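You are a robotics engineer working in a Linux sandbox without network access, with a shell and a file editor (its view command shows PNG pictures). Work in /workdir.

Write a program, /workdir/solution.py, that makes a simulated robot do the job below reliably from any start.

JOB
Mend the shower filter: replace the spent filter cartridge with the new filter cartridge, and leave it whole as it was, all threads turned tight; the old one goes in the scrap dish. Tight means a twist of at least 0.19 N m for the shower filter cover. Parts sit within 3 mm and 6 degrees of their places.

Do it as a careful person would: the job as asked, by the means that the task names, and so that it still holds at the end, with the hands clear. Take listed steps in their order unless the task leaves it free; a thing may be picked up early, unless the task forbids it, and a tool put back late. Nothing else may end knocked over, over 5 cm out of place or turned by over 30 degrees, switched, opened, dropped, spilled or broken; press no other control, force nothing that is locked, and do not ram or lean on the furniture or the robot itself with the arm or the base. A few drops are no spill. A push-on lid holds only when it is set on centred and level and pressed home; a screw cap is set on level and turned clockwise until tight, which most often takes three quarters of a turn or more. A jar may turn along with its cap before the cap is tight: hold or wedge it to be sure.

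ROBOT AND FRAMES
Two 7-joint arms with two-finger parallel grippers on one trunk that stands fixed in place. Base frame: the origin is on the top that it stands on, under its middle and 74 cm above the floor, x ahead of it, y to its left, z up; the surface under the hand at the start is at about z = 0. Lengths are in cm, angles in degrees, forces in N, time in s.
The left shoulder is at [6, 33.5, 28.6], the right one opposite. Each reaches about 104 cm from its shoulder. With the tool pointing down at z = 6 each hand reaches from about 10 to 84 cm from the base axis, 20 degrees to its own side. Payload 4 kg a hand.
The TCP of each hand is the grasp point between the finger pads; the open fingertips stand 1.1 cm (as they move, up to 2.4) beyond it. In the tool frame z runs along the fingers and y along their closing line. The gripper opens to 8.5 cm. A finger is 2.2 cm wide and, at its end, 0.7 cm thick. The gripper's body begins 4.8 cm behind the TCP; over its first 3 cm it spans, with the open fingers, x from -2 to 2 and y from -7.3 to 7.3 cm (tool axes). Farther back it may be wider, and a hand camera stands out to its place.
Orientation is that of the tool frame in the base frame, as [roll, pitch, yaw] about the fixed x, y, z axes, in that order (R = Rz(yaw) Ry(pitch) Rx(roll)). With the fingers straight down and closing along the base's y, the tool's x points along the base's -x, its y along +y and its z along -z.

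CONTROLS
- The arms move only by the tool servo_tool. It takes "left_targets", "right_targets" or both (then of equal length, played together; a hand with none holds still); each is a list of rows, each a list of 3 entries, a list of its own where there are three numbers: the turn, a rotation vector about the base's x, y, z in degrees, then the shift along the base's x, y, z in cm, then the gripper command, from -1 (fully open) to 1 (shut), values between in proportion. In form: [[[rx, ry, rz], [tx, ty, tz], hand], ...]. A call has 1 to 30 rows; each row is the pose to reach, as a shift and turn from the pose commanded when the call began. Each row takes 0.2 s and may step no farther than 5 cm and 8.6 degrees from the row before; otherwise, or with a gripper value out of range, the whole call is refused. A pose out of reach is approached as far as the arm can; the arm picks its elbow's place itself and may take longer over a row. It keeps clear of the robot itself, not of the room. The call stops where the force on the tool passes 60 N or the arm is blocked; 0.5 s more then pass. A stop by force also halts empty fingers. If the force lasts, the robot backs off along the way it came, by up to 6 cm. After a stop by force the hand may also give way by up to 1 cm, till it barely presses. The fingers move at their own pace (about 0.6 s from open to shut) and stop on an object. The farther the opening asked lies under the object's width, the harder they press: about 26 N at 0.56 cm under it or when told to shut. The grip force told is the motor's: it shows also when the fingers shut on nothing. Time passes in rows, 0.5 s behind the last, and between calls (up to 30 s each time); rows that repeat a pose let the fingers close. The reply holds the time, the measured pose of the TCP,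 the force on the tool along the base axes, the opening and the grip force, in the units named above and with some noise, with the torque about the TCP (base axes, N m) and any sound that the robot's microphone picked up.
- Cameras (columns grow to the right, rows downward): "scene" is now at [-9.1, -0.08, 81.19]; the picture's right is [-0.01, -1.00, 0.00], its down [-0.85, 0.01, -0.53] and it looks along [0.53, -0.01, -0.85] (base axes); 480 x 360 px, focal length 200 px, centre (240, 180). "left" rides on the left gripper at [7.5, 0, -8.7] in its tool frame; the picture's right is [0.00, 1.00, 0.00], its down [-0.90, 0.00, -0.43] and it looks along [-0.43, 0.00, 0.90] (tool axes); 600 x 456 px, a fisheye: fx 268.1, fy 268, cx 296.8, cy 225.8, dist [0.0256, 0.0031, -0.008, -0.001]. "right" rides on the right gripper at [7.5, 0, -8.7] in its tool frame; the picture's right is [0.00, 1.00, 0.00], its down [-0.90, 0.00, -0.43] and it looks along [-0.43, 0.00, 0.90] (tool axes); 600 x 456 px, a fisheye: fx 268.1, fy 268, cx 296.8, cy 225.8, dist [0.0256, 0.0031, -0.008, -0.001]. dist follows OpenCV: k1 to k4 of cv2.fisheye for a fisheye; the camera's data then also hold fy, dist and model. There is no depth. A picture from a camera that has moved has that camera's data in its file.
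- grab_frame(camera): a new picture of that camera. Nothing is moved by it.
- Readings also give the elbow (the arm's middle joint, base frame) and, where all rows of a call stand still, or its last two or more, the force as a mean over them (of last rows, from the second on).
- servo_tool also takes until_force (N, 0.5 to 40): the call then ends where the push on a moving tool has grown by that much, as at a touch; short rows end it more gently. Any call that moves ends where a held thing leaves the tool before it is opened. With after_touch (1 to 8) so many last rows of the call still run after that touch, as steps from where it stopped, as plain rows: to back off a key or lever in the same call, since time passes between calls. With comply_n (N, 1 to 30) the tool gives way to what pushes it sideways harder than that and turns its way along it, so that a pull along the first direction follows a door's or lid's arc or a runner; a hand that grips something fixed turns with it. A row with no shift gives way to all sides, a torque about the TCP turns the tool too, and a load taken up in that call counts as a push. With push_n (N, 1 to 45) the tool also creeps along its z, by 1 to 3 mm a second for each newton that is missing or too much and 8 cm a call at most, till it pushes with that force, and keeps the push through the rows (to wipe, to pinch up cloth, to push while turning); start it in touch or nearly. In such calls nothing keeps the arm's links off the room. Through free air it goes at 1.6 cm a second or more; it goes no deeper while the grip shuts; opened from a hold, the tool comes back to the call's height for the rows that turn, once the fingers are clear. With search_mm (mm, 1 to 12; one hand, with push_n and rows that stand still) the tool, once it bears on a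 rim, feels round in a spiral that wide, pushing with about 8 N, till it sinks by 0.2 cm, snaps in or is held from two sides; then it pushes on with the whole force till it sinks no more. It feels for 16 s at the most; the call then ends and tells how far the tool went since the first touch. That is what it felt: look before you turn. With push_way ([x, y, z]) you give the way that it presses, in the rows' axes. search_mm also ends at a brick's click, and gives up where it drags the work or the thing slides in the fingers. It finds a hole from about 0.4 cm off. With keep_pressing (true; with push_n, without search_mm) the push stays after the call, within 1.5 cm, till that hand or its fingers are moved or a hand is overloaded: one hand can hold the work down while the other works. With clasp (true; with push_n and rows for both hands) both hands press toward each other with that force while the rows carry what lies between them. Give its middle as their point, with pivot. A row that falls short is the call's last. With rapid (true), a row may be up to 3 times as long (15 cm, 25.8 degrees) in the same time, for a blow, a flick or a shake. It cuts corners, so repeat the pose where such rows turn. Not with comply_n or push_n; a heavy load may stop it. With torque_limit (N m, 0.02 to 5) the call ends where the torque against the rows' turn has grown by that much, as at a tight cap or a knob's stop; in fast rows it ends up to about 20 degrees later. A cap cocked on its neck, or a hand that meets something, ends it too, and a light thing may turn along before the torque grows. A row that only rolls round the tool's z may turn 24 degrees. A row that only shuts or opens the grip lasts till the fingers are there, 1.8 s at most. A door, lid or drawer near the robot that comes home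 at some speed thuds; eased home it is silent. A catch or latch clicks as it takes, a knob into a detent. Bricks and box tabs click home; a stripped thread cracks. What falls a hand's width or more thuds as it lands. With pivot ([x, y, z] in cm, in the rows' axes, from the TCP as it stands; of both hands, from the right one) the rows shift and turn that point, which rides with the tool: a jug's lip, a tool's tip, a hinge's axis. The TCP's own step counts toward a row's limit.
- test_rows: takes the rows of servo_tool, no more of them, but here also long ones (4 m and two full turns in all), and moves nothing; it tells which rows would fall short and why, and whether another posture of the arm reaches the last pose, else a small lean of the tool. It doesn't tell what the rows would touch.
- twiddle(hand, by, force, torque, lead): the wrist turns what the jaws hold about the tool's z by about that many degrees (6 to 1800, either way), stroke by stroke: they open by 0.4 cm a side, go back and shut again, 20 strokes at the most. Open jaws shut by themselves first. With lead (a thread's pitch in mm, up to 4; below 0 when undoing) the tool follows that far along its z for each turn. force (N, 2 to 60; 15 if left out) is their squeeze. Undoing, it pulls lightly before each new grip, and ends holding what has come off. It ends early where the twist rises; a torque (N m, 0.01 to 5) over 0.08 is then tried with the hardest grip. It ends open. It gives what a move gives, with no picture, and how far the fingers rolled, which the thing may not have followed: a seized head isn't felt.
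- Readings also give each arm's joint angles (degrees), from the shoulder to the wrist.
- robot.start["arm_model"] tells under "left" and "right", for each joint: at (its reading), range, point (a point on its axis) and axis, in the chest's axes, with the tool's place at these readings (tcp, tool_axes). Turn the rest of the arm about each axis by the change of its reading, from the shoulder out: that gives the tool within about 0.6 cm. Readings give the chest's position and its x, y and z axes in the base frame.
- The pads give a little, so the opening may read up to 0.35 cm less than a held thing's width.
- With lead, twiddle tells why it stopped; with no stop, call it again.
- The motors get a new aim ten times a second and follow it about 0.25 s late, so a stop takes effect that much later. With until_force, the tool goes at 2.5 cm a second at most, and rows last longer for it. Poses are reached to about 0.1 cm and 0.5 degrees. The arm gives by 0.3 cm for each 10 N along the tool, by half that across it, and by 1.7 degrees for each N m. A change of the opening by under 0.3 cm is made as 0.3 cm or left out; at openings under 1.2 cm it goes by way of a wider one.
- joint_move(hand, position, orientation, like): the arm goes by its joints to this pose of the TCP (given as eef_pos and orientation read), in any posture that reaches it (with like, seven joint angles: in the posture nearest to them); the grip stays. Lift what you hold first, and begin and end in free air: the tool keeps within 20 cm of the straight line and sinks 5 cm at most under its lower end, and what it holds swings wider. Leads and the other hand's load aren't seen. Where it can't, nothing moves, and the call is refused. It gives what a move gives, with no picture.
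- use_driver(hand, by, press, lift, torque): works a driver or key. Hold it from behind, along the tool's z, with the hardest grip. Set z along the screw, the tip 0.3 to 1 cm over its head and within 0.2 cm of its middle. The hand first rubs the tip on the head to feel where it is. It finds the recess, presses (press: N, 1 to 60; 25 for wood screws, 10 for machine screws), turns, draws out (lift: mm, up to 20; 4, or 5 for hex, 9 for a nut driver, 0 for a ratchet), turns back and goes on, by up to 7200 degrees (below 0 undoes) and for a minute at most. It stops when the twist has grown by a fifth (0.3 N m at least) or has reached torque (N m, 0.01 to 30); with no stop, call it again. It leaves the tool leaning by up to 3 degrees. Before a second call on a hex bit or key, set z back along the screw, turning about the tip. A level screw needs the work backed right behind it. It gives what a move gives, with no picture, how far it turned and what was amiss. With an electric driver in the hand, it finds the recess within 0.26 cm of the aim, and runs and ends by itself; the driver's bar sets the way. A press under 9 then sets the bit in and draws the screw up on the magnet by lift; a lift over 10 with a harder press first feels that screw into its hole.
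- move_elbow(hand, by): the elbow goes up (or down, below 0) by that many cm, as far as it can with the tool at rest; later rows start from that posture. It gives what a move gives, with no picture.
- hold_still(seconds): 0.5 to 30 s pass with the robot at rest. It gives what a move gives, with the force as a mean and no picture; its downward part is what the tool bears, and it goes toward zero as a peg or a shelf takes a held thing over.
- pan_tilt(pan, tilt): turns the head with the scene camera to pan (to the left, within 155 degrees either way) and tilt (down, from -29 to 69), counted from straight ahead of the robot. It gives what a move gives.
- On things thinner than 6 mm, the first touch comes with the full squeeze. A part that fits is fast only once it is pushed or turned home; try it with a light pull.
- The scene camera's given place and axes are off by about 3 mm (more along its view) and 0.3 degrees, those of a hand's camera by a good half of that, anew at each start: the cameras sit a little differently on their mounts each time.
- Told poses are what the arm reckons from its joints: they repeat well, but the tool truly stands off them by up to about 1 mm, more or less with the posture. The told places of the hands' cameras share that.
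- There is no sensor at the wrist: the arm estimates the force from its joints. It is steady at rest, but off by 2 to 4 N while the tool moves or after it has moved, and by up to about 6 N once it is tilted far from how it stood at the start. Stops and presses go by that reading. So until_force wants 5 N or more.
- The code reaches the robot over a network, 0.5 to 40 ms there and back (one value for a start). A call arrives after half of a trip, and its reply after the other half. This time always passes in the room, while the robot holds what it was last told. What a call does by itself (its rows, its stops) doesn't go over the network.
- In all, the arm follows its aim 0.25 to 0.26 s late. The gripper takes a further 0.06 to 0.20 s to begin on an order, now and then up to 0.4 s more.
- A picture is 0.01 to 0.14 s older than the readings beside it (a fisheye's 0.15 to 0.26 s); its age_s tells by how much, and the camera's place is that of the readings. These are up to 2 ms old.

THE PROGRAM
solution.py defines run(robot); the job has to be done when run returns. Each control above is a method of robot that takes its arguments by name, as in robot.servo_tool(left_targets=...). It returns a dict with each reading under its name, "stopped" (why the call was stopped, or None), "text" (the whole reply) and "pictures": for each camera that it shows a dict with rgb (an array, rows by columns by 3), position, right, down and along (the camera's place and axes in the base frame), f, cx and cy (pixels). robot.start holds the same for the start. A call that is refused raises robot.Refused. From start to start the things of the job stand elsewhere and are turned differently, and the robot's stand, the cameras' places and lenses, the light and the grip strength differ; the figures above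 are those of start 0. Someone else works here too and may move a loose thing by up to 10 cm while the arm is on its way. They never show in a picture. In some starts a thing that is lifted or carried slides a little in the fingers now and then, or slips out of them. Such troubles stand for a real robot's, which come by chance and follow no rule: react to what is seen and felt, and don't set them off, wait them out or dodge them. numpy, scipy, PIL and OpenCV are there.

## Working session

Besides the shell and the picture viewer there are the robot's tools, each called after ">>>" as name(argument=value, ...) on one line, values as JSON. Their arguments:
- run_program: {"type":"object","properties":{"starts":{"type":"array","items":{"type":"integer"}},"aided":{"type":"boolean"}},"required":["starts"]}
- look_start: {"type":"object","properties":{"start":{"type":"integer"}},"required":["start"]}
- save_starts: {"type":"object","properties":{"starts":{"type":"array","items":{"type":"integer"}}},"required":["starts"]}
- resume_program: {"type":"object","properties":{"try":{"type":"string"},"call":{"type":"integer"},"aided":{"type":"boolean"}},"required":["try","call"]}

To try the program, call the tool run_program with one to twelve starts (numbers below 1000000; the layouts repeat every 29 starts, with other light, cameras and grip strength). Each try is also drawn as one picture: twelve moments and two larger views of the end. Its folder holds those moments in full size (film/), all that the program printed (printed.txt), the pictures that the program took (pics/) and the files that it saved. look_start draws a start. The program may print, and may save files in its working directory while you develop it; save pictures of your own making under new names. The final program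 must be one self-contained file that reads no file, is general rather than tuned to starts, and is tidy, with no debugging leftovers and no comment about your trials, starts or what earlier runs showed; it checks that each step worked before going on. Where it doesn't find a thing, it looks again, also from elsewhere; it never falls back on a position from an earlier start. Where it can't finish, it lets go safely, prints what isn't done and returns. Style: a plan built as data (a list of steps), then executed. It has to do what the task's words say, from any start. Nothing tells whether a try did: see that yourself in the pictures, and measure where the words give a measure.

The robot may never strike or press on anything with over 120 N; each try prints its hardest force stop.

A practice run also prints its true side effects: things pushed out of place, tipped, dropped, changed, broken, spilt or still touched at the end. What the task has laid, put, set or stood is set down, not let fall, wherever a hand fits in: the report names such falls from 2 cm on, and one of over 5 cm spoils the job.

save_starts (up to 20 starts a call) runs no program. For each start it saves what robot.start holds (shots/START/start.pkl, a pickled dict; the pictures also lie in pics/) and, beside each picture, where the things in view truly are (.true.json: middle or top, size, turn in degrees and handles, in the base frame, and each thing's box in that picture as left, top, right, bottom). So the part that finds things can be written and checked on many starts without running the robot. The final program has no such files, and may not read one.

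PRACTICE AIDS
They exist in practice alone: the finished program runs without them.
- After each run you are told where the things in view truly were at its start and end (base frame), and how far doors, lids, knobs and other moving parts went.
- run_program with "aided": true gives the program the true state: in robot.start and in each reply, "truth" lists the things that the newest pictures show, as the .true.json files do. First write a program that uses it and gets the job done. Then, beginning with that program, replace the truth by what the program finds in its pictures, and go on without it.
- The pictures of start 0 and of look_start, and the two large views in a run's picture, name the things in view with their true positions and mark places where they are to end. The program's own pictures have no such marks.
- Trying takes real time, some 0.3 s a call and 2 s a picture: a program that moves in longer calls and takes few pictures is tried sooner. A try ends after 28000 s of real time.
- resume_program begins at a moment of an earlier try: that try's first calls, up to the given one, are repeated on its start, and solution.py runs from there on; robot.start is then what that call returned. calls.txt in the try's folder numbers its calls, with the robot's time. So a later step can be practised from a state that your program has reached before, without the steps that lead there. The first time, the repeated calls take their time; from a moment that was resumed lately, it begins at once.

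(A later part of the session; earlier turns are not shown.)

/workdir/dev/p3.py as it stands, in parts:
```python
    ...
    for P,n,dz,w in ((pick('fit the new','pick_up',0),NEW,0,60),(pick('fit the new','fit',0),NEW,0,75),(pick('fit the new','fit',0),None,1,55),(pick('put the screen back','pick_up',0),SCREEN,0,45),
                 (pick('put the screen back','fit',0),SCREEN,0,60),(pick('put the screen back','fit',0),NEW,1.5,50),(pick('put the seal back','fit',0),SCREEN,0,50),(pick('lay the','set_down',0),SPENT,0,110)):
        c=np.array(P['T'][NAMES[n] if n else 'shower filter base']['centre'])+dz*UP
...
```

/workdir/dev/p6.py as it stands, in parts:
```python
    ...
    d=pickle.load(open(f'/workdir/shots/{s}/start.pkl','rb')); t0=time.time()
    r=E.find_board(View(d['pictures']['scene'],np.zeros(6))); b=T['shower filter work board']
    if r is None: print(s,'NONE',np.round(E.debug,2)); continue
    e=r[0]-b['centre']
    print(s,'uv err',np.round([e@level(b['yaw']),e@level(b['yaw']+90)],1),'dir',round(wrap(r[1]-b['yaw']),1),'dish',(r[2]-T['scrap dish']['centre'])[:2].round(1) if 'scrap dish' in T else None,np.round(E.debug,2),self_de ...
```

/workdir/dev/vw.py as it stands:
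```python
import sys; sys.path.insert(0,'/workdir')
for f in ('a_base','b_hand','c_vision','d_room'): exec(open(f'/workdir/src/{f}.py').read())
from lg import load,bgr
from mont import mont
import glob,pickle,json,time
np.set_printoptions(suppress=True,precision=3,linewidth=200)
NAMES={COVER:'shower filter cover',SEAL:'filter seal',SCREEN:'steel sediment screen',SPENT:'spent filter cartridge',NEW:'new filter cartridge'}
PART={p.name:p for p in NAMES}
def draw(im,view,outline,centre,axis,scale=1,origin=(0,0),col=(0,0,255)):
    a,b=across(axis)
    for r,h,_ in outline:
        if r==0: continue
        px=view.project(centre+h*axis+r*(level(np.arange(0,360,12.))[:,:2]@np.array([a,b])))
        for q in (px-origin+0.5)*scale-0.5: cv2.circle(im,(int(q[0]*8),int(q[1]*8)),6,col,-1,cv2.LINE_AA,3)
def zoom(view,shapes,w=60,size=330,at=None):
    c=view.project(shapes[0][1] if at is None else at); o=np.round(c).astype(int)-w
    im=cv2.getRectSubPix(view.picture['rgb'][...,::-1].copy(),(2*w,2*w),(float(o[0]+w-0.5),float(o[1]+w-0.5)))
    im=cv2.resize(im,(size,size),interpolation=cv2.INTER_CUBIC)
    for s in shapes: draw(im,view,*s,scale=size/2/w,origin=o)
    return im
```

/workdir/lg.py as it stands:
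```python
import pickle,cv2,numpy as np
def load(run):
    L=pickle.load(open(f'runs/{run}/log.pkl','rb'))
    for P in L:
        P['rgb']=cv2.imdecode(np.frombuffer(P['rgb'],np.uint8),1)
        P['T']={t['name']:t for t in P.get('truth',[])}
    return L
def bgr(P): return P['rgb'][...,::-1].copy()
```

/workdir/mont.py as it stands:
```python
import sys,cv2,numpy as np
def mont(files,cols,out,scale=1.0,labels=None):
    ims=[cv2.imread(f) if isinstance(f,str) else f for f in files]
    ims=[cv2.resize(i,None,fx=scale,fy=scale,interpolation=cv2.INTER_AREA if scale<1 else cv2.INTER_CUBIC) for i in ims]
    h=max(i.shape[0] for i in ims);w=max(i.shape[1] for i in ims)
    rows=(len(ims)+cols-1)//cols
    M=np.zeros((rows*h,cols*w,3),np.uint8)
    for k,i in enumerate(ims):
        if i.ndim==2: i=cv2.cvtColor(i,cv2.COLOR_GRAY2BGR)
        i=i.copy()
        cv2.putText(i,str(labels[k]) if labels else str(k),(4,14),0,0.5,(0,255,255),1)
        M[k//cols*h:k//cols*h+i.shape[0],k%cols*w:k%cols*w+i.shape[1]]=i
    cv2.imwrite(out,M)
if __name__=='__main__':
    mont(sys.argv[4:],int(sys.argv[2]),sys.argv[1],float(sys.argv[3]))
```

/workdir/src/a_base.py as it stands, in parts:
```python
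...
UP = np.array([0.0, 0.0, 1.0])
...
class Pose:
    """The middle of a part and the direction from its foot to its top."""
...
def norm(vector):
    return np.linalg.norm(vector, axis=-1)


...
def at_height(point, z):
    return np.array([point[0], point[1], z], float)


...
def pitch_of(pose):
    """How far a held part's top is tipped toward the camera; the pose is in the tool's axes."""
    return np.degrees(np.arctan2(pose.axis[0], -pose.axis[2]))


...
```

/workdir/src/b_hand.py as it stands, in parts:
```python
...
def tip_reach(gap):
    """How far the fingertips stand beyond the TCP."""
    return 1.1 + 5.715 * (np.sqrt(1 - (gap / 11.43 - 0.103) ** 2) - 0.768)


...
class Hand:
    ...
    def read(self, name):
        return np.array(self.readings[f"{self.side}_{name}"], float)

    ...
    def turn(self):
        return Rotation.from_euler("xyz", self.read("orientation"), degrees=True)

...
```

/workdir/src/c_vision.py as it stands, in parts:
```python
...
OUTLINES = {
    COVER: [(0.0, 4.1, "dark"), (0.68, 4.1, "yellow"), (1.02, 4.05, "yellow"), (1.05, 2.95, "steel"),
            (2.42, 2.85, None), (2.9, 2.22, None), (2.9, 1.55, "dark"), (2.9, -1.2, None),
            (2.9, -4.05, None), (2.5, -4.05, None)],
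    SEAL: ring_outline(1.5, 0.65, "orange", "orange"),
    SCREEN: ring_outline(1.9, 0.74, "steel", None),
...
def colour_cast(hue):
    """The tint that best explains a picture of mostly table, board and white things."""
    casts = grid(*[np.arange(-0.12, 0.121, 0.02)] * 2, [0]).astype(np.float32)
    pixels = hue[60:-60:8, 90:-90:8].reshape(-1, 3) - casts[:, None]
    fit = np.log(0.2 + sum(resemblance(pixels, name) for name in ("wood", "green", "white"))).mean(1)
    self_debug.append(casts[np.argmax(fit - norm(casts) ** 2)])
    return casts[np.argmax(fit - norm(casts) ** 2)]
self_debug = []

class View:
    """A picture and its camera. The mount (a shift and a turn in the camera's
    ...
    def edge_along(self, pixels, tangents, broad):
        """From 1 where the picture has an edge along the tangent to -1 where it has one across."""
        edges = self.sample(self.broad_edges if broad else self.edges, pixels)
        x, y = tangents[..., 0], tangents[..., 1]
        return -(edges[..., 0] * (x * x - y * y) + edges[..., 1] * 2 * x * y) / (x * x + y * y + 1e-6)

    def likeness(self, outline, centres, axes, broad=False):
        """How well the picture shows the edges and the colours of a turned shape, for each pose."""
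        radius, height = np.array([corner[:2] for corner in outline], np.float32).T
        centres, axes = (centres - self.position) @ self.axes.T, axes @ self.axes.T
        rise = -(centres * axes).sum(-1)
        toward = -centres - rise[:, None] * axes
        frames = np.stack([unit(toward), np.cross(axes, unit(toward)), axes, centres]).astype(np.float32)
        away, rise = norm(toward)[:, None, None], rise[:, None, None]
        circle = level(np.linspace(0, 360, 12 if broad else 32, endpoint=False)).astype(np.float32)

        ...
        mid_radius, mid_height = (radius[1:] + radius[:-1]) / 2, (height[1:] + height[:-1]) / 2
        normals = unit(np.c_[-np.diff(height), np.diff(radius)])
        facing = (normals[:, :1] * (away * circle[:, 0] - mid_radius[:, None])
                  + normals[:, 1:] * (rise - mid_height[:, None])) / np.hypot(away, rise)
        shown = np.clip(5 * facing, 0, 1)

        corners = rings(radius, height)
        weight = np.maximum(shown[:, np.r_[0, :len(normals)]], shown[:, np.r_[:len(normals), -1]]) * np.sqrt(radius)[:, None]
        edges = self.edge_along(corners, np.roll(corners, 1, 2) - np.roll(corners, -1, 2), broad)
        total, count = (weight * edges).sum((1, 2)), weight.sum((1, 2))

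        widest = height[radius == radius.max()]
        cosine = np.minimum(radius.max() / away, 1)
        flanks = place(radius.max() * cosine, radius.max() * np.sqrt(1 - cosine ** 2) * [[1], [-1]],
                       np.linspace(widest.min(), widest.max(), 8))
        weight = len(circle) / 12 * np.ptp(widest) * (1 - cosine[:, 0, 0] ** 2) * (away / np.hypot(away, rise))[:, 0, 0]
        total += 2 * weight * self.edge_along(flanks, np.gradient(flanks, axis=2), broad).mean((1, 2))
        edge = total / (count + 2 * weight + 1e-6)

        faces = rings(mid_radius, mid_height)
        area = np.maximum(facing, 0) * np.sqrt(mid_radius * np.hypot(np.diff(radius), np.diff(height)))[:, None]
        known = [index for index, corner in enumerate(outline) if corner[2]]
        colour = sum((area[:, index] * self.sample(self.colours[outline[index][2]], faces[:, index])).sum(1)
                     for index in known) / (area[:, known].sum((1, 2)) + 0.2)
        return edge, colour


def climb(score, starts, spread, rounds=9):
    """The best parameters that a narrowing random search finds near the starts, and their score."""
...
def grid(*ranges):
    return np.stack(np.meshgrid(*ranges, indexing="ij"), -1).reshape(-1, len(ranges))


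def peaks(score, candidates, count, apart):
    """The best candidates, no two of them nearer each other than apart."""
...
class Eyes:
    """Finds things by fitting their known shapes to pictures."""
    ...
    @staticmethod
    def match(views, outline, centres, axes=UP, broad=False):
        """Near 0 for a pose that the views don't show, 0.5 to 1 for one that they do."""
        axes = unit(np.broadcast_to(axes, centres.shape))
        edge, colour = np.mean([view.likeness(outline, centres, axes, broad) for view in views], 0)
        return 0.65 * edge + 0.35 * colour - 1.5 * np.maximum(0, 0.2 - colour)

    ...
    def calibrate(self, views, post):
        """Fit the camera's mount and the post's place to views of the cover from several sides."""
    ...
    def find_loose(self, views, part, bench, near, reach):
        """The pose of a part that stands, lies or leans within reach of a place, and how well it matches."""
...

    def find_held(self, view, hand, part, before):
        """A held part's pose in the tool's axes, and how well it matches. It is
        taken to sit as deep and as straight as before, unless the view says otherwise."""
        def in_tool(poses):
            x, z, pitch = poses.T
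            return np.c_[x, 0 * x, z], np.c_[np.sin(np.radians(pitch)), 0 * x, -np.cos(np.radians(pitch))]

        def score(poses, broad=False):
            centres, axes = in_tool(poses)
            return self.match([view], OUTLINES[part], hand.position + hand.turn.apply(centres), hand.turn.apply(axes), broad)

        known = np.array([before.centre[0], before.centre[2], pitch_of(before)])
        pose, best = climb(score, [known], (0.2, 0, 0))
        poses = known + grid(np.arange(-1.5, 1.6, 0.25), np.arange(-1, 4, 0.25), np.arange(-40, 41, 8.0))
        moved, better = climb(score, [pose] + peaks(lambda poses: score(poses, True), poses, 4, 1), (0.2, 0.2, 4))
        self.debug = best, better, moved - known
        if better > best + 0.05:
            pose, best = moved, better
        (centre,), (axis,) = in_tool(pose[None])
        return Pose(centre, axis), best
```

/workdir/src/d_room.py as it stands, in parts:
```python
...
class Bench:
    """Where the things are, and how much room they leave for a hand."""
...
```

View /workdir/v/m.png

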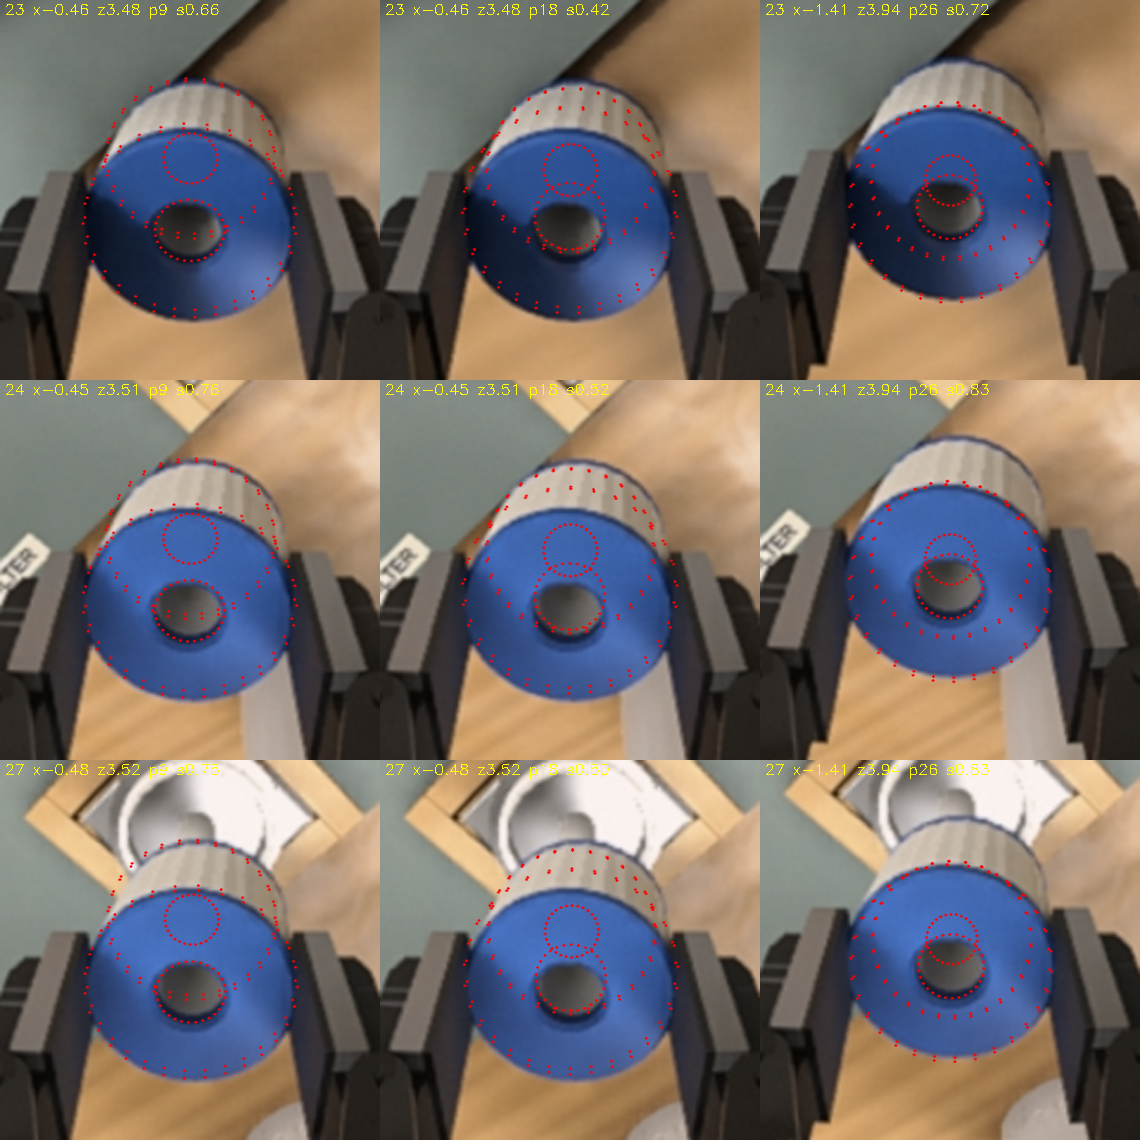

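```bash
cd /workdir && cp -r src v/src_before_vision_edit && python3 - <<'EOF'
import re
s=open('src/c_vision.py').read()
s=s.replace('''    self_debug.append(casts[np.argmax(fit - norm(casts) ** 2)])
''','').replace('self_debug = []\n','\n')
s=s.replace('''    def likeness(self, outline, centres, axes, broad=False):
        """How well the picture shows the edges and the colours of a turned shape, for each pose."""''',
'''    def likeness(self, outline, centres, axes, broad, gripped):
        """How well the picture shows the edges and the colours of a turned shape,
        for each pose. The sides of a gripped one are left out."""''')
s=s.replace('''        edges = self.edge_along(corners, np.roll''','''        weight *= 1 - gripped * circle[:, 1] ** 2
        edges = self.edge_along(corners, np.roll''')
s=s.replace('''        edge = total / (count + 2 * weight + 1e-6)
''','''        doubt = 0.15 * len(circle) * np.sqrt(radius).sum() * (1 - gripped / 2)
        edge = 1.25 * total / (count + 2 * weight + doubt)
''')
s=s.replace('''    def match(views, outline, centres, axes=UP, broad=False):''','''    def match(views, outline, centres, axes=UP, broad=False, gripped=False):''')
s=s.replace('view.likeness(outline, centres, axes, broad) for','view.likeness(outline, centres, axes, broad, gripped) for')
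i=s.index('    def find_held')
s=s[:i]+'''    def find_held(self, view, hand, part, before, slid):
        """A held part's pose in the tool's axes, and how well it matches. Unless
        it has slid, it sits as deep and as straight as before."""
        def in_tool(poses):
            x, z, pitch = poses.T
            return np.c_[x, 0 * x, z], np.c_[np.sin(np.radians(pitch)), 0 * x, -np.cos(np.radians(pitch))]

        def score(poses, broad=False):
            centres, axes = in_tool(poses)
            seen = self.match([view], OUTLINES[part], hand.position + hand.turn.apply(centres),
                              hand.turn.apply(axes), broad, gripped=True)
            return seen - slid * abs(poses - known) @ [0.08, 0.03, 0.003]

        known = np.array([before.centre[0], before.centre[2], pitch_of(before)])
        deepest = tip_reach(hand.gap) + part.height / 2 - before.centre[2]
        changes = (grid(np.arange(-1.2, 1.3, 0.2), np.arange(-0.4, deepest, 0.2), np.arange(-32, 33, 8.0)) if slid
                   else grid(np.arange(-0.6, 0.61, 0.05), [0], [0]))
        starts = peaks(lambda poses: score(poses, slid), known + changes, 3, 0.3)
        pose, best = climb(score, starts, (0.15, 0.15 * slid, 4 * slid))
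        (centre,), (axis,) = in_tool(pose[None])
        return Pose(centre, axis), best
'''
open('src/c_vision.py','w').write(s)
EOF
cat > dev/p10.py <<'EOF'
exec(open('/workdir/dev/vw.py').read())
# held parts
M=pickle.load(open('v/mounts.pkl','rb')); E=Eyes(None); R={}
class H: pass
runs=list(M)[int(sys.argv[1])::2]
for run in runs:
    L=load(run); C=[P for P in L if P['tag']=='calibrate']; E.mount=np.zeros(6)
    c0=np.array(C[0]['T']['shower filter base']['centre']); post=E.calibrate([View(P,E.mount) for P in C],c0); off=post-c0*[1,1,0]
    last=None
    for i,P in enumerate(L):
        if not P['held']: last=None; continue
        part=PART[P['held']]; h=H(); h.position=P['tcp']; h.gap=P['gap']; h.turn=Rotation.from_euler('xyz',P['rpy'],degrees=True)
        t=P['T'].get(NAMES[part])
        if t is None: continue
        tr=h.turn.inv().apply(np.array(t['centre'])+off-h.position)
        before=Pose(np.array([0,0,part.bite+tip_reach(2*part.radius)-part.height/2]),-UP)
        v=View(P,E.mount); t0=time.time(); pose,s=E.find_held(v,h,part,before,False); dt=time.time()-t0
        p2,s2=E.find_held(v,h,part,before,True)
        e=pose.centre-tr
        R.setdefault(part.name,[]).append((e[0],abs(e[1]),abs(e[2]),s,dt,abs(pose.centre[0]-last) if last is not None else np.nan,norm(p2.centre-tr),abs(pitch_of(p2)),s2-s))
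        if abs(e[0])>0.17 or s<0.4 or norm(tr-before.centre)>0.35 or (last is not None and abs(pose.centre[0]-last)>0.08):
            print(run,i,part.name,P['tag'],'true',(tr-before.centre).round(2),'tilt',t['tilt'],'x %.2f s %.2f last %s'%(pose.centre[0],s,last and round(last,2)),'free',(p2.centre-before.centre).round(2),'pitch %.0f s %.2f'%(pitch_of(p2),s2))
        last=pose.centre[0]
for k,r in R.items():
    r=np.array(r); print(k,len(r),'ex mean %.2f sd %.2f'%(r[:,0].mean(),r[:,0].std()),'s',np.percentile(r[:,3],[0,10,50]),'jump',np.nanpercentile(r[:,5],[50,90,100]),'free err',np.percentile(r[:,6],[50,90,100]),'pitch',np.percentile(r[:,7],[90,100]),'gain',np.percentile(r[:,8],[90,100]))
EOF
export OMP_NUM_THREADS=1 OPENBLAS_NUM_THREADS=1; (python3 dev/p10.py 0 > v/o0.txt 2>&1 &  python3 dev/p10.py 1 > v/o1.txt 2>&1; wait); cat v/o0.txt v/o1.txt | cut -c1-220
```

```text
029_start14 28 new cartridge fit true [ 0.11  0.07 -0.04] tilt 0 x 0.28 s 0.75 last 0.27 free [0.07 0.   0.24] pitch 2 s 0.75
029_start14 47 seal pick_up true [-0.06 -0.05  0.1 ] tilt 0 x 0.13 s 0.54 last None free [-0.06 -0.    0.35] pitch -0 s 0.56
029_start14 50 seal fit true [-0.09 -0.07  0.06] tilt 0 x 0.11 s 0.52 last 0.09 free [-0.  -0.   0.2] pitch -1 s 0.55
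029_start16 23 new cartridge pick_up true [-0.51  0.13  1.96] tilt 6 x 0.79 s 0.29 last None free [-0.53 -0.    1.91] pitch 10 s 0.62
029_start16 24 new cartridge fit true [-0.5   0.15  1.99] tilt 9 x 0.92 s 0.38 last 0.79 free [-0.49 -0.    1.92] pitch 10 s 0.70
029_start16 25 new cartridge fit true [-0.53  0.13  1.95] tilt 9 x 1.51 s 0.44 last 0.92 free [-0.54 -0.    1.97] pitch 10 s 0.69
029_start16 26 new cartridge fit true [-0.53  0.12  1.97] tilt 9 x 0.95 s 0.39 last 1.51 free [-0.52 -0.    1.96] pitch 10 s 0.67
029_start16 27 new cartridge fit true [-0.53  0.12  2.  ] tilt 9 x 0.90 s 0.42 last 0.95 free [-0.49 -0.    1.95] pitch 10 s 0.66
029_start20 23 spent cartridge discard true [ 0.02 -0.16  0.12] tilt 0 x 0.20 s 0.59 last 0.07 free [-0.08 -0.    0.23] pitch 3 s 0.64
029_start20 34 sediment screen pick_up true [ 0.05 -0.13  0.14] tilt 0 x 0.24 s 0.45 last None free [0.   0.   0.35] pitch 1 s 0.46
029_start20 37 sediment screen fit true [ 0.11 -0.07  0.11] tilt 0 x 0.21 s 0.54 last 0.13 free [-0.   -0.    0.36] pitch 2 s 0.56
029_start24 23 spent cartridge discard true [ 0.17 -0.02  0.01] tilt 0 x 0.19 s 0.69 last 0.02 free [0.14 0.   0.07] pitch 0 s 0.68
029_start24 42 seal pick_up true [0.11 0.05 0.02] tilt 0 x 0.30 s 0.67 last None free [-0.   -0.    0.45] pitch 1 s 0.71
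029_start24 43 seal fit true [0.06 0.11 0.06] tilt 0 x 0.32 s 0.62 last 0.3 free [-0.   -0.    0.49] pitch 0 s 0.68
029_start24 44 seal fit true [0.05 0.1  0.04] tilt 0 x 0.27 s 0.57 last 0.32 free [-0.02 -0.    0.49] pitch 0 s 0.65
029_start24 45 seal fit true [0.08 0.11 0.08] tilt 0 x 0.34 s 0.58 last 0.27 free [-0.   -0.    0.54] pitch 1 s 0.63
029_start24 46 seal fit true [0.06 0.07 0.08] tilt 0 x 0.31 s 0.66 last 0.34 free [-0.   -0.    0.51] pitch 0 s 0.70
029_start24 54 cover fit true [0.12 0.11 0.05] tilt 0 x 0.23 s 0.56 last 0.14 free [0.1  0.   0.15] pitch 0 s 0.59
029_start8 32 sediment screen fit true [0.1  0.07 0.07] tilt 0 x 0.27 s 0.83 last 0.22 free [0.17 0.   0.15] pitch 0 s 0.82
cover 27 ex mean 0.03 sd 0.06 s [0.463 0.489 0.539] jump [0.019 0.049 0.083] free err [0.125 0.167 0.206] pitch [0.455 0.626] gain [0.044 0.061]
new cartridge 33 ex mean 0.28 sd 0.54 s [0.285 0.42  0.758] jump [0.022 0.114 0.59 ] free err [0.153 0.271 0.296] pitch [ 9.765 10.372] gain [0.248 0.336]
seal 33 ex mean 0.12 sd 0.07 s [0.462 0.52  0.607] jump [0.032 0.048 0.071] free err [0.305 0.479 0.748] pitch [2.575 3.743] gain [0.048 0.081]
sediment screen 36 ex mean 0.05 sd 0.06 s [0.416 0.515 0.667] jump [0.03  0.07  0.089] free err [0.175 0.294 0.355] pitch [2.93  8.255] gain [0.019 0.028]
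spent cartridge 12 ex mean 0.07 sd 0.07 s [0.533 0.566 0.623] jump [0.044 0.149 0.172] free err [0.167 0.283 0.348] pitch [2.398 2.977] gain [0.045 0.059]
029_start9 7 cover unscrew true [0.31 0.03 0.06] tilt 4 x 0.56 s 0.47 last None free [0.29 0.   0.04] pitch 4 s 0.60
025_start6 20 spent cartridge discard true [ 0.07  0.07 -0.  ] tilt 3 x 0.16 s 0.62 last -0.01 free [ 0.16  0.   -0.01] pitch 1 s 0.61
cover 21 ex mean -0.00 sd 0.07 s [0.417 0.545 0.593] jump [0.023 0.043 0.045] free err [0.095 0.148 0.236] pitch [0.59  3.613] gain [0.015 0.129]
seal 31 ex mean 0.07 sd 0.04 s [0.52  0.554 0.605] jump [0.023 0.044 0.059] free err [0.252 0.526 0.59 ] pitch [1.396 2.659] gain [0.054 0.086]
sediment screen 36 ex mean 0.04 sd 0.05 s [0.474 0.539 0.617] jump [0.018 0.044 0.053] free err [0.125 0.206 0.278] pitch [1.656 2.925] gain [0.014 0.036]
spent cartridge 12 ex mean 0.03 sd 0.09 s [0.623 0.658 0.691] jump [0.062 0.124 0.171] free err [0.114 0.214 0.263] pitch [1.746 1.837] gain [0.032 0.037]
new cartridge 30 ex mean 0.02 sd 0.04 s [0.646 0.66  0.729] jump [0.018 0.034 0.064] free err [0.12  0.234 0.318] pitch [1.966 3.611] gain [0.018 0.026]
```

```bash
cd /workdir && cat > dev/p13.py <<'EOF'
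exec(open('/workdir/dev/vw.py').read())
# loose parts
M=pickle.load(open('v/mounts.pkl','rb')); E=Eyes(None); R={}
def bench_of(L):
    T={}
    for P in L[::-1]: T.update(P['T'])
    g=lambda n:at_height(T[n]['centre'],0)
    return Bench(g('shower filter work board'),T['shower filter work board']['yaw'],g('shower filter base'),g('scrap dish'))
runs=list(M)[int(sys.argv[1])::2]
for run in runs:
    L=load(run); C=[P for P in L if P['tag']=='calibrate']; E.mount=np.zeros(6); B=bench_of(L)
    c0=np.array(C[0]['T']['shower filter base']['centre']); post=E.calibrate([View(P,E.mount) for P in C],c0); off=post-c0*[1,1,0]
    for i,P in enumerate(L):
        if P['held'] or P['tag'] not in ('pick_up','set_down','find'): continue
        c=[(norm(np.subtract(P['T'][n]['centre'],P['tcp'])[:2]),k) for k,(p,n) in enumerate(NAMES.items()) if n in P['T'] and p.name not in P['stack']]
        if not c: continue
        part=list(NAMES)[min(c)[1]]; t=P['T'][NAMES[part]]; tr=np.array(t['centre'])+off
        v=View(P,E.mount); t0=time.time(); reach=40 if P['tag']=='find' else 3
        pose,s=E.find_loose([v],part,B,tr+[0.5,-0.4,0],reach); dt=time.time()-t0
        if pose is None: print(run,i,part.name,'none'); continue
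        Rt=Rotation.from_euler('xyz',P['rpy'],degrees=True)
        e=Rt.inv().apply(pose.centre-tr)
        R.setdefault(part.name+' '+P['tag'],[]).append((*e,s,dt))
        if norm(e)>0.25 or s<0.45 or abs(pose.tilt-t['tilt'])>3: print(run,i,part.name,P['tag'],'e',e.round(2),'tilt %d seen %.0f'%(t['tilt'],pose.tilt),'s %.2f %.2f'%E.debug)
for k,r in sorted(R.items()):
    r=np.array(r); print(k,len(r),'median',np.median(r[:,:3],0),'sd',r[:,:3].std(0),'s',np.percentile(r[:,3],[0,10,50]),'t %.2f'%r[:,4].mean())
EOF
export OMP_NUM_THREADS=1 OPENBLAS_NUM_THREADS=1; (python3 dev/p13.py 0 > v/o0.txt 2>&1 &  python3 dev/p13.py 1 > v/o1.txt 2>&1; wait); cat v/o0.txt v/o1.txt | cut -c1-220
```

```text
029_start16 5 new cartridge find e [-0.31 -0.1   0.38] tilt 14 seen 14 s 0.70 0.86
029_start8 5 new cartridge find e [-0.08 -0.17  0.9 ] tilt 0 seen 0 s 0.89 0.90
cover pick_up 4 median [-0.028 -0.013 -0.   ] sd [0.057 0.057 0.   ] s [0.634 0.643 0.668] t 0.27
cover set_down 6 median [0.006 0.013 0.   ] sd [0.057 0.062 0.   ] s [0.487 0.567 0.663] t 0.24
new cartridge find 9 median [-0.009 -0.099  0.   ] sd [0.104 0.069 0.293] s [0.666 0.779 0.848] t 0.75
new cartridge pick_up 9 median [-0.033 -0.03  -0.   ] sd [0.045 0.051 0.036] s [0.795 0.803 0.865] t 0.15
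new cartridge set_down 3 median [-0.023 -0.036  0.   ] sd [0.019 0.033 0.   ] s [0.788 0.797 0.831] t 0.15
seal find 2 median [ 0.004 -0.026  0.05 ] sd [0.028 0.021 0.   ] s [0.819 0.824 0.843] t 0.54
seal pick_up 10 median [ 0.029 -0.004  0.05 ] sd [0.049 0.032 0.   ] s [0.758 0.76  0.836] t 0.12
seal set_down 6 median [ 0.009 -0.002  0.05 ] sd [0.088 0.034 0.   ] s [0.736 0.743 0.839] t 0.11
sediment screen pick_up 6 median [0.077 0.009 0.05 ] sd [0.06  0.067 0.   ] s [0.61  0.645 0.776] t 0.11
sediment screen set_down 6 median [ 0.035 -0.003  0.05 ] sd [0.039 0.033 0.   ] s [0.684 0.688 0.73 ] t 0.12
spent cartridge set_down 6 median [ 0.012 -0.023  0.   ] sd [0.051 0.047 0.001] s [0.732 0.784 0.862] t 0.16
029_start13 8 cover find e [ -3.67 -41.8    4.65] tilt 0 seen 90 s 0.37 0.38
029_start2 5 new cartridge find e [ 0.02 -0.15  0.09] tilt 15 seen 11 s 0.79 0.92
029_start9 5 new cartridge find e [-0.16  0.01  0.2 ] tilt 15 seen 12 s 0.78 0.90
cover find 1 median [ -3.674 -41.803   4.646] sd [0. 0. 0.] s [0.375 0.375 0.375] t 2.27
cover pick_up 3 median [-0.053 -0.004 -0.   ] sd [0.015 0.01  0.   ] s [0.638 0.64  0.647] t 0.26
cover set_down 6 median [-0.001 -0.008  0.   ] sd [0.053 0.046 0.   ] s [0.501 0.54  0.603] t 0.27
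new cartridge find 7 median [ 0.012 -0.035  0.   ] sd [0.071 0.059 0.073] s [0.753 0.781 0.836] t 0.77
new cartridge pick_up 6 median [ 0.025  0.018 -0.   ] sd [0.023 0.05  0.037] s [0.656 0.689 0.838] t 0.15
seal find 1 median [0.073 0.009 0.05 ] sd [0. 0. 0.] s [0.903 0.903 0.903] t 0.46
seal pick_up 7 median [0.046 0.015 0.05 ] sd [0.023 0.051 0.   ] s [0.726 0.761 0.839] t 0.11
seal set_down 6 median [0.025 0.033 0.05 ] sd [0.035 0.034 0.   ] s [0.796 0.828 0.883] t 0.12
sediment screen pick_up 6 median [0.036 0.005 0.05 ] sd [0.047 0.061 0.   ] s [0.693 0.708 0.763] t 0.11
sediment screen set_down 6 median [0.049 0.048 0.05 ] sd [0.042 0.034 0.   ] s [0.669 0.72  0.799] t 0.11
spent cartridge set_down 6 median [ 0.083 -0.004 -0.   ] sd [0.061 0.028 0.012] s [0.837 0.843 0.863] t 0.15
```

```bash
cd /workdir && for k in "fit new" "fit sed" "fit seal" "fit cover"; do echo "$k: $(cat runs/029*/printed.txt runs/025*/printed.txt | grep "   $k" | awk '{print $NF}' | tr '\n' ' ')"; done; grep -h -A3 "fit new\|fit seal" runs/029*/printed.txt | grep -v "==" | cut -c1-90 | head -70; grep -h "cover top\|hold " runs/029*/printed.txt | cut -c1-70 | awk 'NR%3==0' | head -20; grep -h "pull \[" runs/029*/printed.txt | head -10; grep -h twist runs/029*/printed.txt | tr '\n' ' ' | cut -c1-900
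```

```text
fit new: 5.69 5.72 5.75 5.59 5.67 5.74 5.64 5.61 5.71 5.66 -87.] 62.] 
fit sed: 0.06 0.00 -0.03 -0.01 -0.01 0.02 0.01 0.03 0.02 0.02 the the 
fit seal: 0.71 0.52 0.61 0.81 0.71 0.89 0.89 0.81 0.76 0.47 
fit cover: -0.02 0.00 0.02 0.04 0.03 0.06 0.04 
   fit new cartridge touched True short 5.69
   push 0.05 0.55 [-0.5  2.2 12.1]
   home touch -0.0
   home -0.02 [-3.9 -2.  30.3]
--
   fit seal touched True short 0.71
   push 0.11 0.61 [-0.3 -2.5 12.9]
   home touch 0.15
   home -0.04 [-1.4 -5.8 31. ]
--
   fit new cartridge touched True short 5.72
   push 0.06 0.86 [-2.1 -3.5 12.7]
   home touch 0.06
   home 0.03 [-3.6 -7.3 18.9]
--
   fit seal touched True short 0.52
   push 0.01 0.81 [-1.  -3.4 10.1]
   home touch 0.01
   home -0.02 [-1.9 -6.2 17.9]
--
   fit new cartridge touched True short 5.75
   push -0.02 1.08 [-1.4 -0.9 16. ]
   home touch 0.15
   home -0.01 [-2.1 -5.5 19.3]
--
   fit seal touched True short 0.61
   push -0.05 1.35 [ 0.  -4.7 19.5]
   home touch 0.01
   home -0.05 [-1.5 -3.7 18.4]
--
   fit new cartridge touched True short 5.59
   push -0.02 0.48 [ 0.9  0.  11.2]
   home touch 0.01
   home -0.02 [-1.9  3.3 24.5]
--
   fit seal touched True short 0.81
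   push -0.01 0.49 [-1.3 -1.4 11. ]
   not on post {'name': 'filter seal', 'centre': [25.4, -9.9, 8.5], 'size': [3.0, 3.0, 0.9
TROUBLE the seal is not where it should be
--
   fit new cartridge touched True short 5.67
   push -0.01 0.49 [-1.7 -0.3 12.4]
   home touch 0.01
   home -0.01 [-4.7 -0.1 25. ]
--
   fit seal touched True short 0.71
   push 0.02 0.82 [-3.3 -2.  16.1]
   home touch 0.05
   home -0.05 [-5.5  1.7 26.3]
--
   fit new cartridge touched True short 5.74
   push 0.04 0.84 [-2.8  3.4 17.4]
   home touch -0.0
   home -0.02 [-2.1  3.5 23.3]
--
   fit seal touched True short 0.89
   push -0.01 0.79 [-0.6  1.1 14. ]
   home touch -0.02
   home -0.06 [-4.4  4.9 19.6]
--
   fit new cartridge touched True short 5.64
   push 0.04 0.54 [-2.8 -2.9  7.6]
   home touch 0.01
   home -0.01 [-5.5 -3.9 20.3]
--
   fit seal touched True short 0.89
   push -0.0 0.8 [-3.  -4.3 12.8]
   home touch 0.03
   home -0.02 [-4.1 -4.  20.2]
--
   hold 5.8 [-18.  95. -66. 123. -29. -11. 134.]
   hold 5.8 [-62.  70. -30. 128. -17.  40. 154.]
   hold 5.81 [-63.  70. -31. 128. -16.  39. 154.]
   cover top 0.0
   hold 5.85 [-45.  81. -45. 134. -27.  15. 151.]
   hold 5.8 [ 23.  69. -16.  87. -91.  46. 154.]
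   hold 5.8 [-55.  78. -41. 135. -22.  20. 150.]
   hold 5.8 [  6.  74. -24.  74. -61.  50. 135.]
   cover top 0.03
   hold 5.8 [-42.  77. -44. 126. -36.  22. 153.]
   hold 5.8 [ 20.  65. -16. 102. -98.  48. 168.]
   hold 5.81 [ 10.  72. -16.  74. -68.  55. 138.]
   twist 0.07 0.03     twist -0.07 -0.03     twist 0.05 0.07     twist 0.75 0.12     twist 0.03 0.0     twist 0.12 0.02     twist 0.07 0.06     twist 0.57 -0.07     twist 0.18 0.13     twist 0.03 -0.01     twist -0.01 -0.01     twist 0.79 0.14     twist -0.08 0.01     twist 0.05 -0.03     twist 0.11 0.03     twist 0.74 0.04     twist -0.04 0.0     twist -0.09 0.09     twist 0.0 -0.04     twist 0.88 0.01     twist 0.16 0.14     twist -0.03 0.03     twist 0.09 0.12     twist 1.09 -0.19     twist 0.06 0.12     twist 0.16 0.12     twist 0.15 0.2     twist 0.9 0.1  
```

```bash
cd /workdir && cat runs/029_start13/printed.txt | cut -c1-260 | head -30; cat runs/025_start22/printed.txt | cut -c1-260 | head -20; cat runs/029_start4/printed.txt | grep -B3 -A1 MOVED | cut -c1-200; sed -n 1,12p runs/029_start9/calls.txt | cut -c1-200
```

```text
== find the filter, the new cartridge and the dish 0.0
== make room for the holding hand 25.5
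== unscrew the cover 25.5
TROUBLE the cover slipped out of the fingers
   w t 74.1 p [25.36 -9.76 15.41] h 76 F [0.5 0.2 0.4] T [ 0.1  -0.03  0.07] gap 0.0 19.1 J [ 106.   48.   72.   97.  -47.   72. -100.] stopped in row 6 (left hand): the held thing left the tool; the commanded pose is now the  
   h t 74.1 p [ 29.93 -58.06  38.01] h 84 F [1.8 0.2 0.2] T [-0.09  0.29  0.  ] gap 8.52 0.0 J [ 68. -30.  78.  90.  30.  96.  95.] stopped in row 6 (left hand): the held thing left the tool; the commanded pose is now the  
   MOVED shower filter cover [25.4, -9.8, 6.8] [25.4, -9.8, 7.4] 0 t 76.4
   DROP {'name': 'shower filter cover', 'centre': [25.4, -9.8, 7.4], 'size': [5.8, 5.8, 8.2], 'yaw': 108.0, 'tilt': 0, 'foot_top_z': [3.3, 11.5]}
== put the cover aside 76.4
== pull the seal off 77.8
Traceback (most recent call last):
  File "solution.py", line 881, in run
    try: action(job,*args); break
         ~~~~~~^^^^^^^^^^^
  File "solution.py", line 772, in pull_off
    self.see_post(self.look())
    ~~~~~~~~~~~~~^^^^^^^^^^^^^
  File "solution.py", line 506, in see_post
    pose = self.eyes.find_on_post(view, top, self.bench.post, 1.0)
  File "solution.py", line 307, in find_on_post
    t=T[NAMES[part] if part else 'shower filter base']
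      ~^^^^^^^^^^^^^^^^^^^^^^^^^^^^^^^^^^^^^^^^^^^^^^^
KeyError: 'filter seal'
== find the filter, the new cartridge and the dish 0.0
== make room for the holding hand 23.5
== unscrew the cover 23.5
TROUBLE the cover slipped out of the fingers
   w t 72.7 p [ 24.41 -20.73  15.62] h 75 F [ 0.3 -2.   0.5] T [0.3  0.05 0.04] gap 0.23 1.8 J [ 100.   54.   64.   74.  -48.   80. -114.] stopped in row 5 (left hand): the held thing left the tool; the commanded pose is now the  
   h t 72.7 p [ 29.95 -58.02  38.01] h -180 F [ 2.5  1.8 -0.6] T [-0.44  0.41  0.1 ] gap 8.52 0.1 J [ -12.    4.   38.   90.   -3.   87. -130.] stopped in row 5 (left hand): the held thing left the tool; the commanded pose is now the  
   MOVED shower filter cover [26.0, -14.9, 6.8] [20.4, -42.9, 2.9] 89 t 75.0
   DROP {'name': 'shower filter cover', 'centre': [20.4, -42.9, 2.9], 'size': [5.8, 5.8, 8.2], 'yaw': -7.0, 'tilt': 89, 'foot_top_z': [-0.6, 6.3]}
== put the cover aside 75.0
   LYING {'name': 'shower filter cover', 'centre': [20.4, -42.9, 2.9], 'size': [5.8, 5.8, 8.2], 'yaw': -7.0, 'tilt': 89, 'foot_top_z': [-0.6, 6.3]}
Traceback (most recent call last):
  File "solution.py", line 870, in run
    try: action(job,*args); break
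         ~~~~~~^^^^^^^^^^^
  File "solution.py", line 628, in put_aside
    self.find(part)
== put the screen aside 154.5
== pull the spent cartridge off 161.8
   MOVED filter seal [40.2, -1.2, 1.4] [39.4, 1.8, 1.4] 0 t 164.0
   hold 5.8 [-42.  77. -44. 126. -36.  22. 153.]
1 4.1 s servo_tool
2 5.2 s servo_tool
3 8.2 s servo_tool
4 9.8 s move_elbow
5 11.3 s servo_tool
6 13.1 s servo_tool
7 13.1 s grab_frame
8 14.6 s servo_tool
9 14.7 s grab_frame
10 16.0 s servo_tool
11 16.0 s grab_frame
12 18.4 s servo_tool
```

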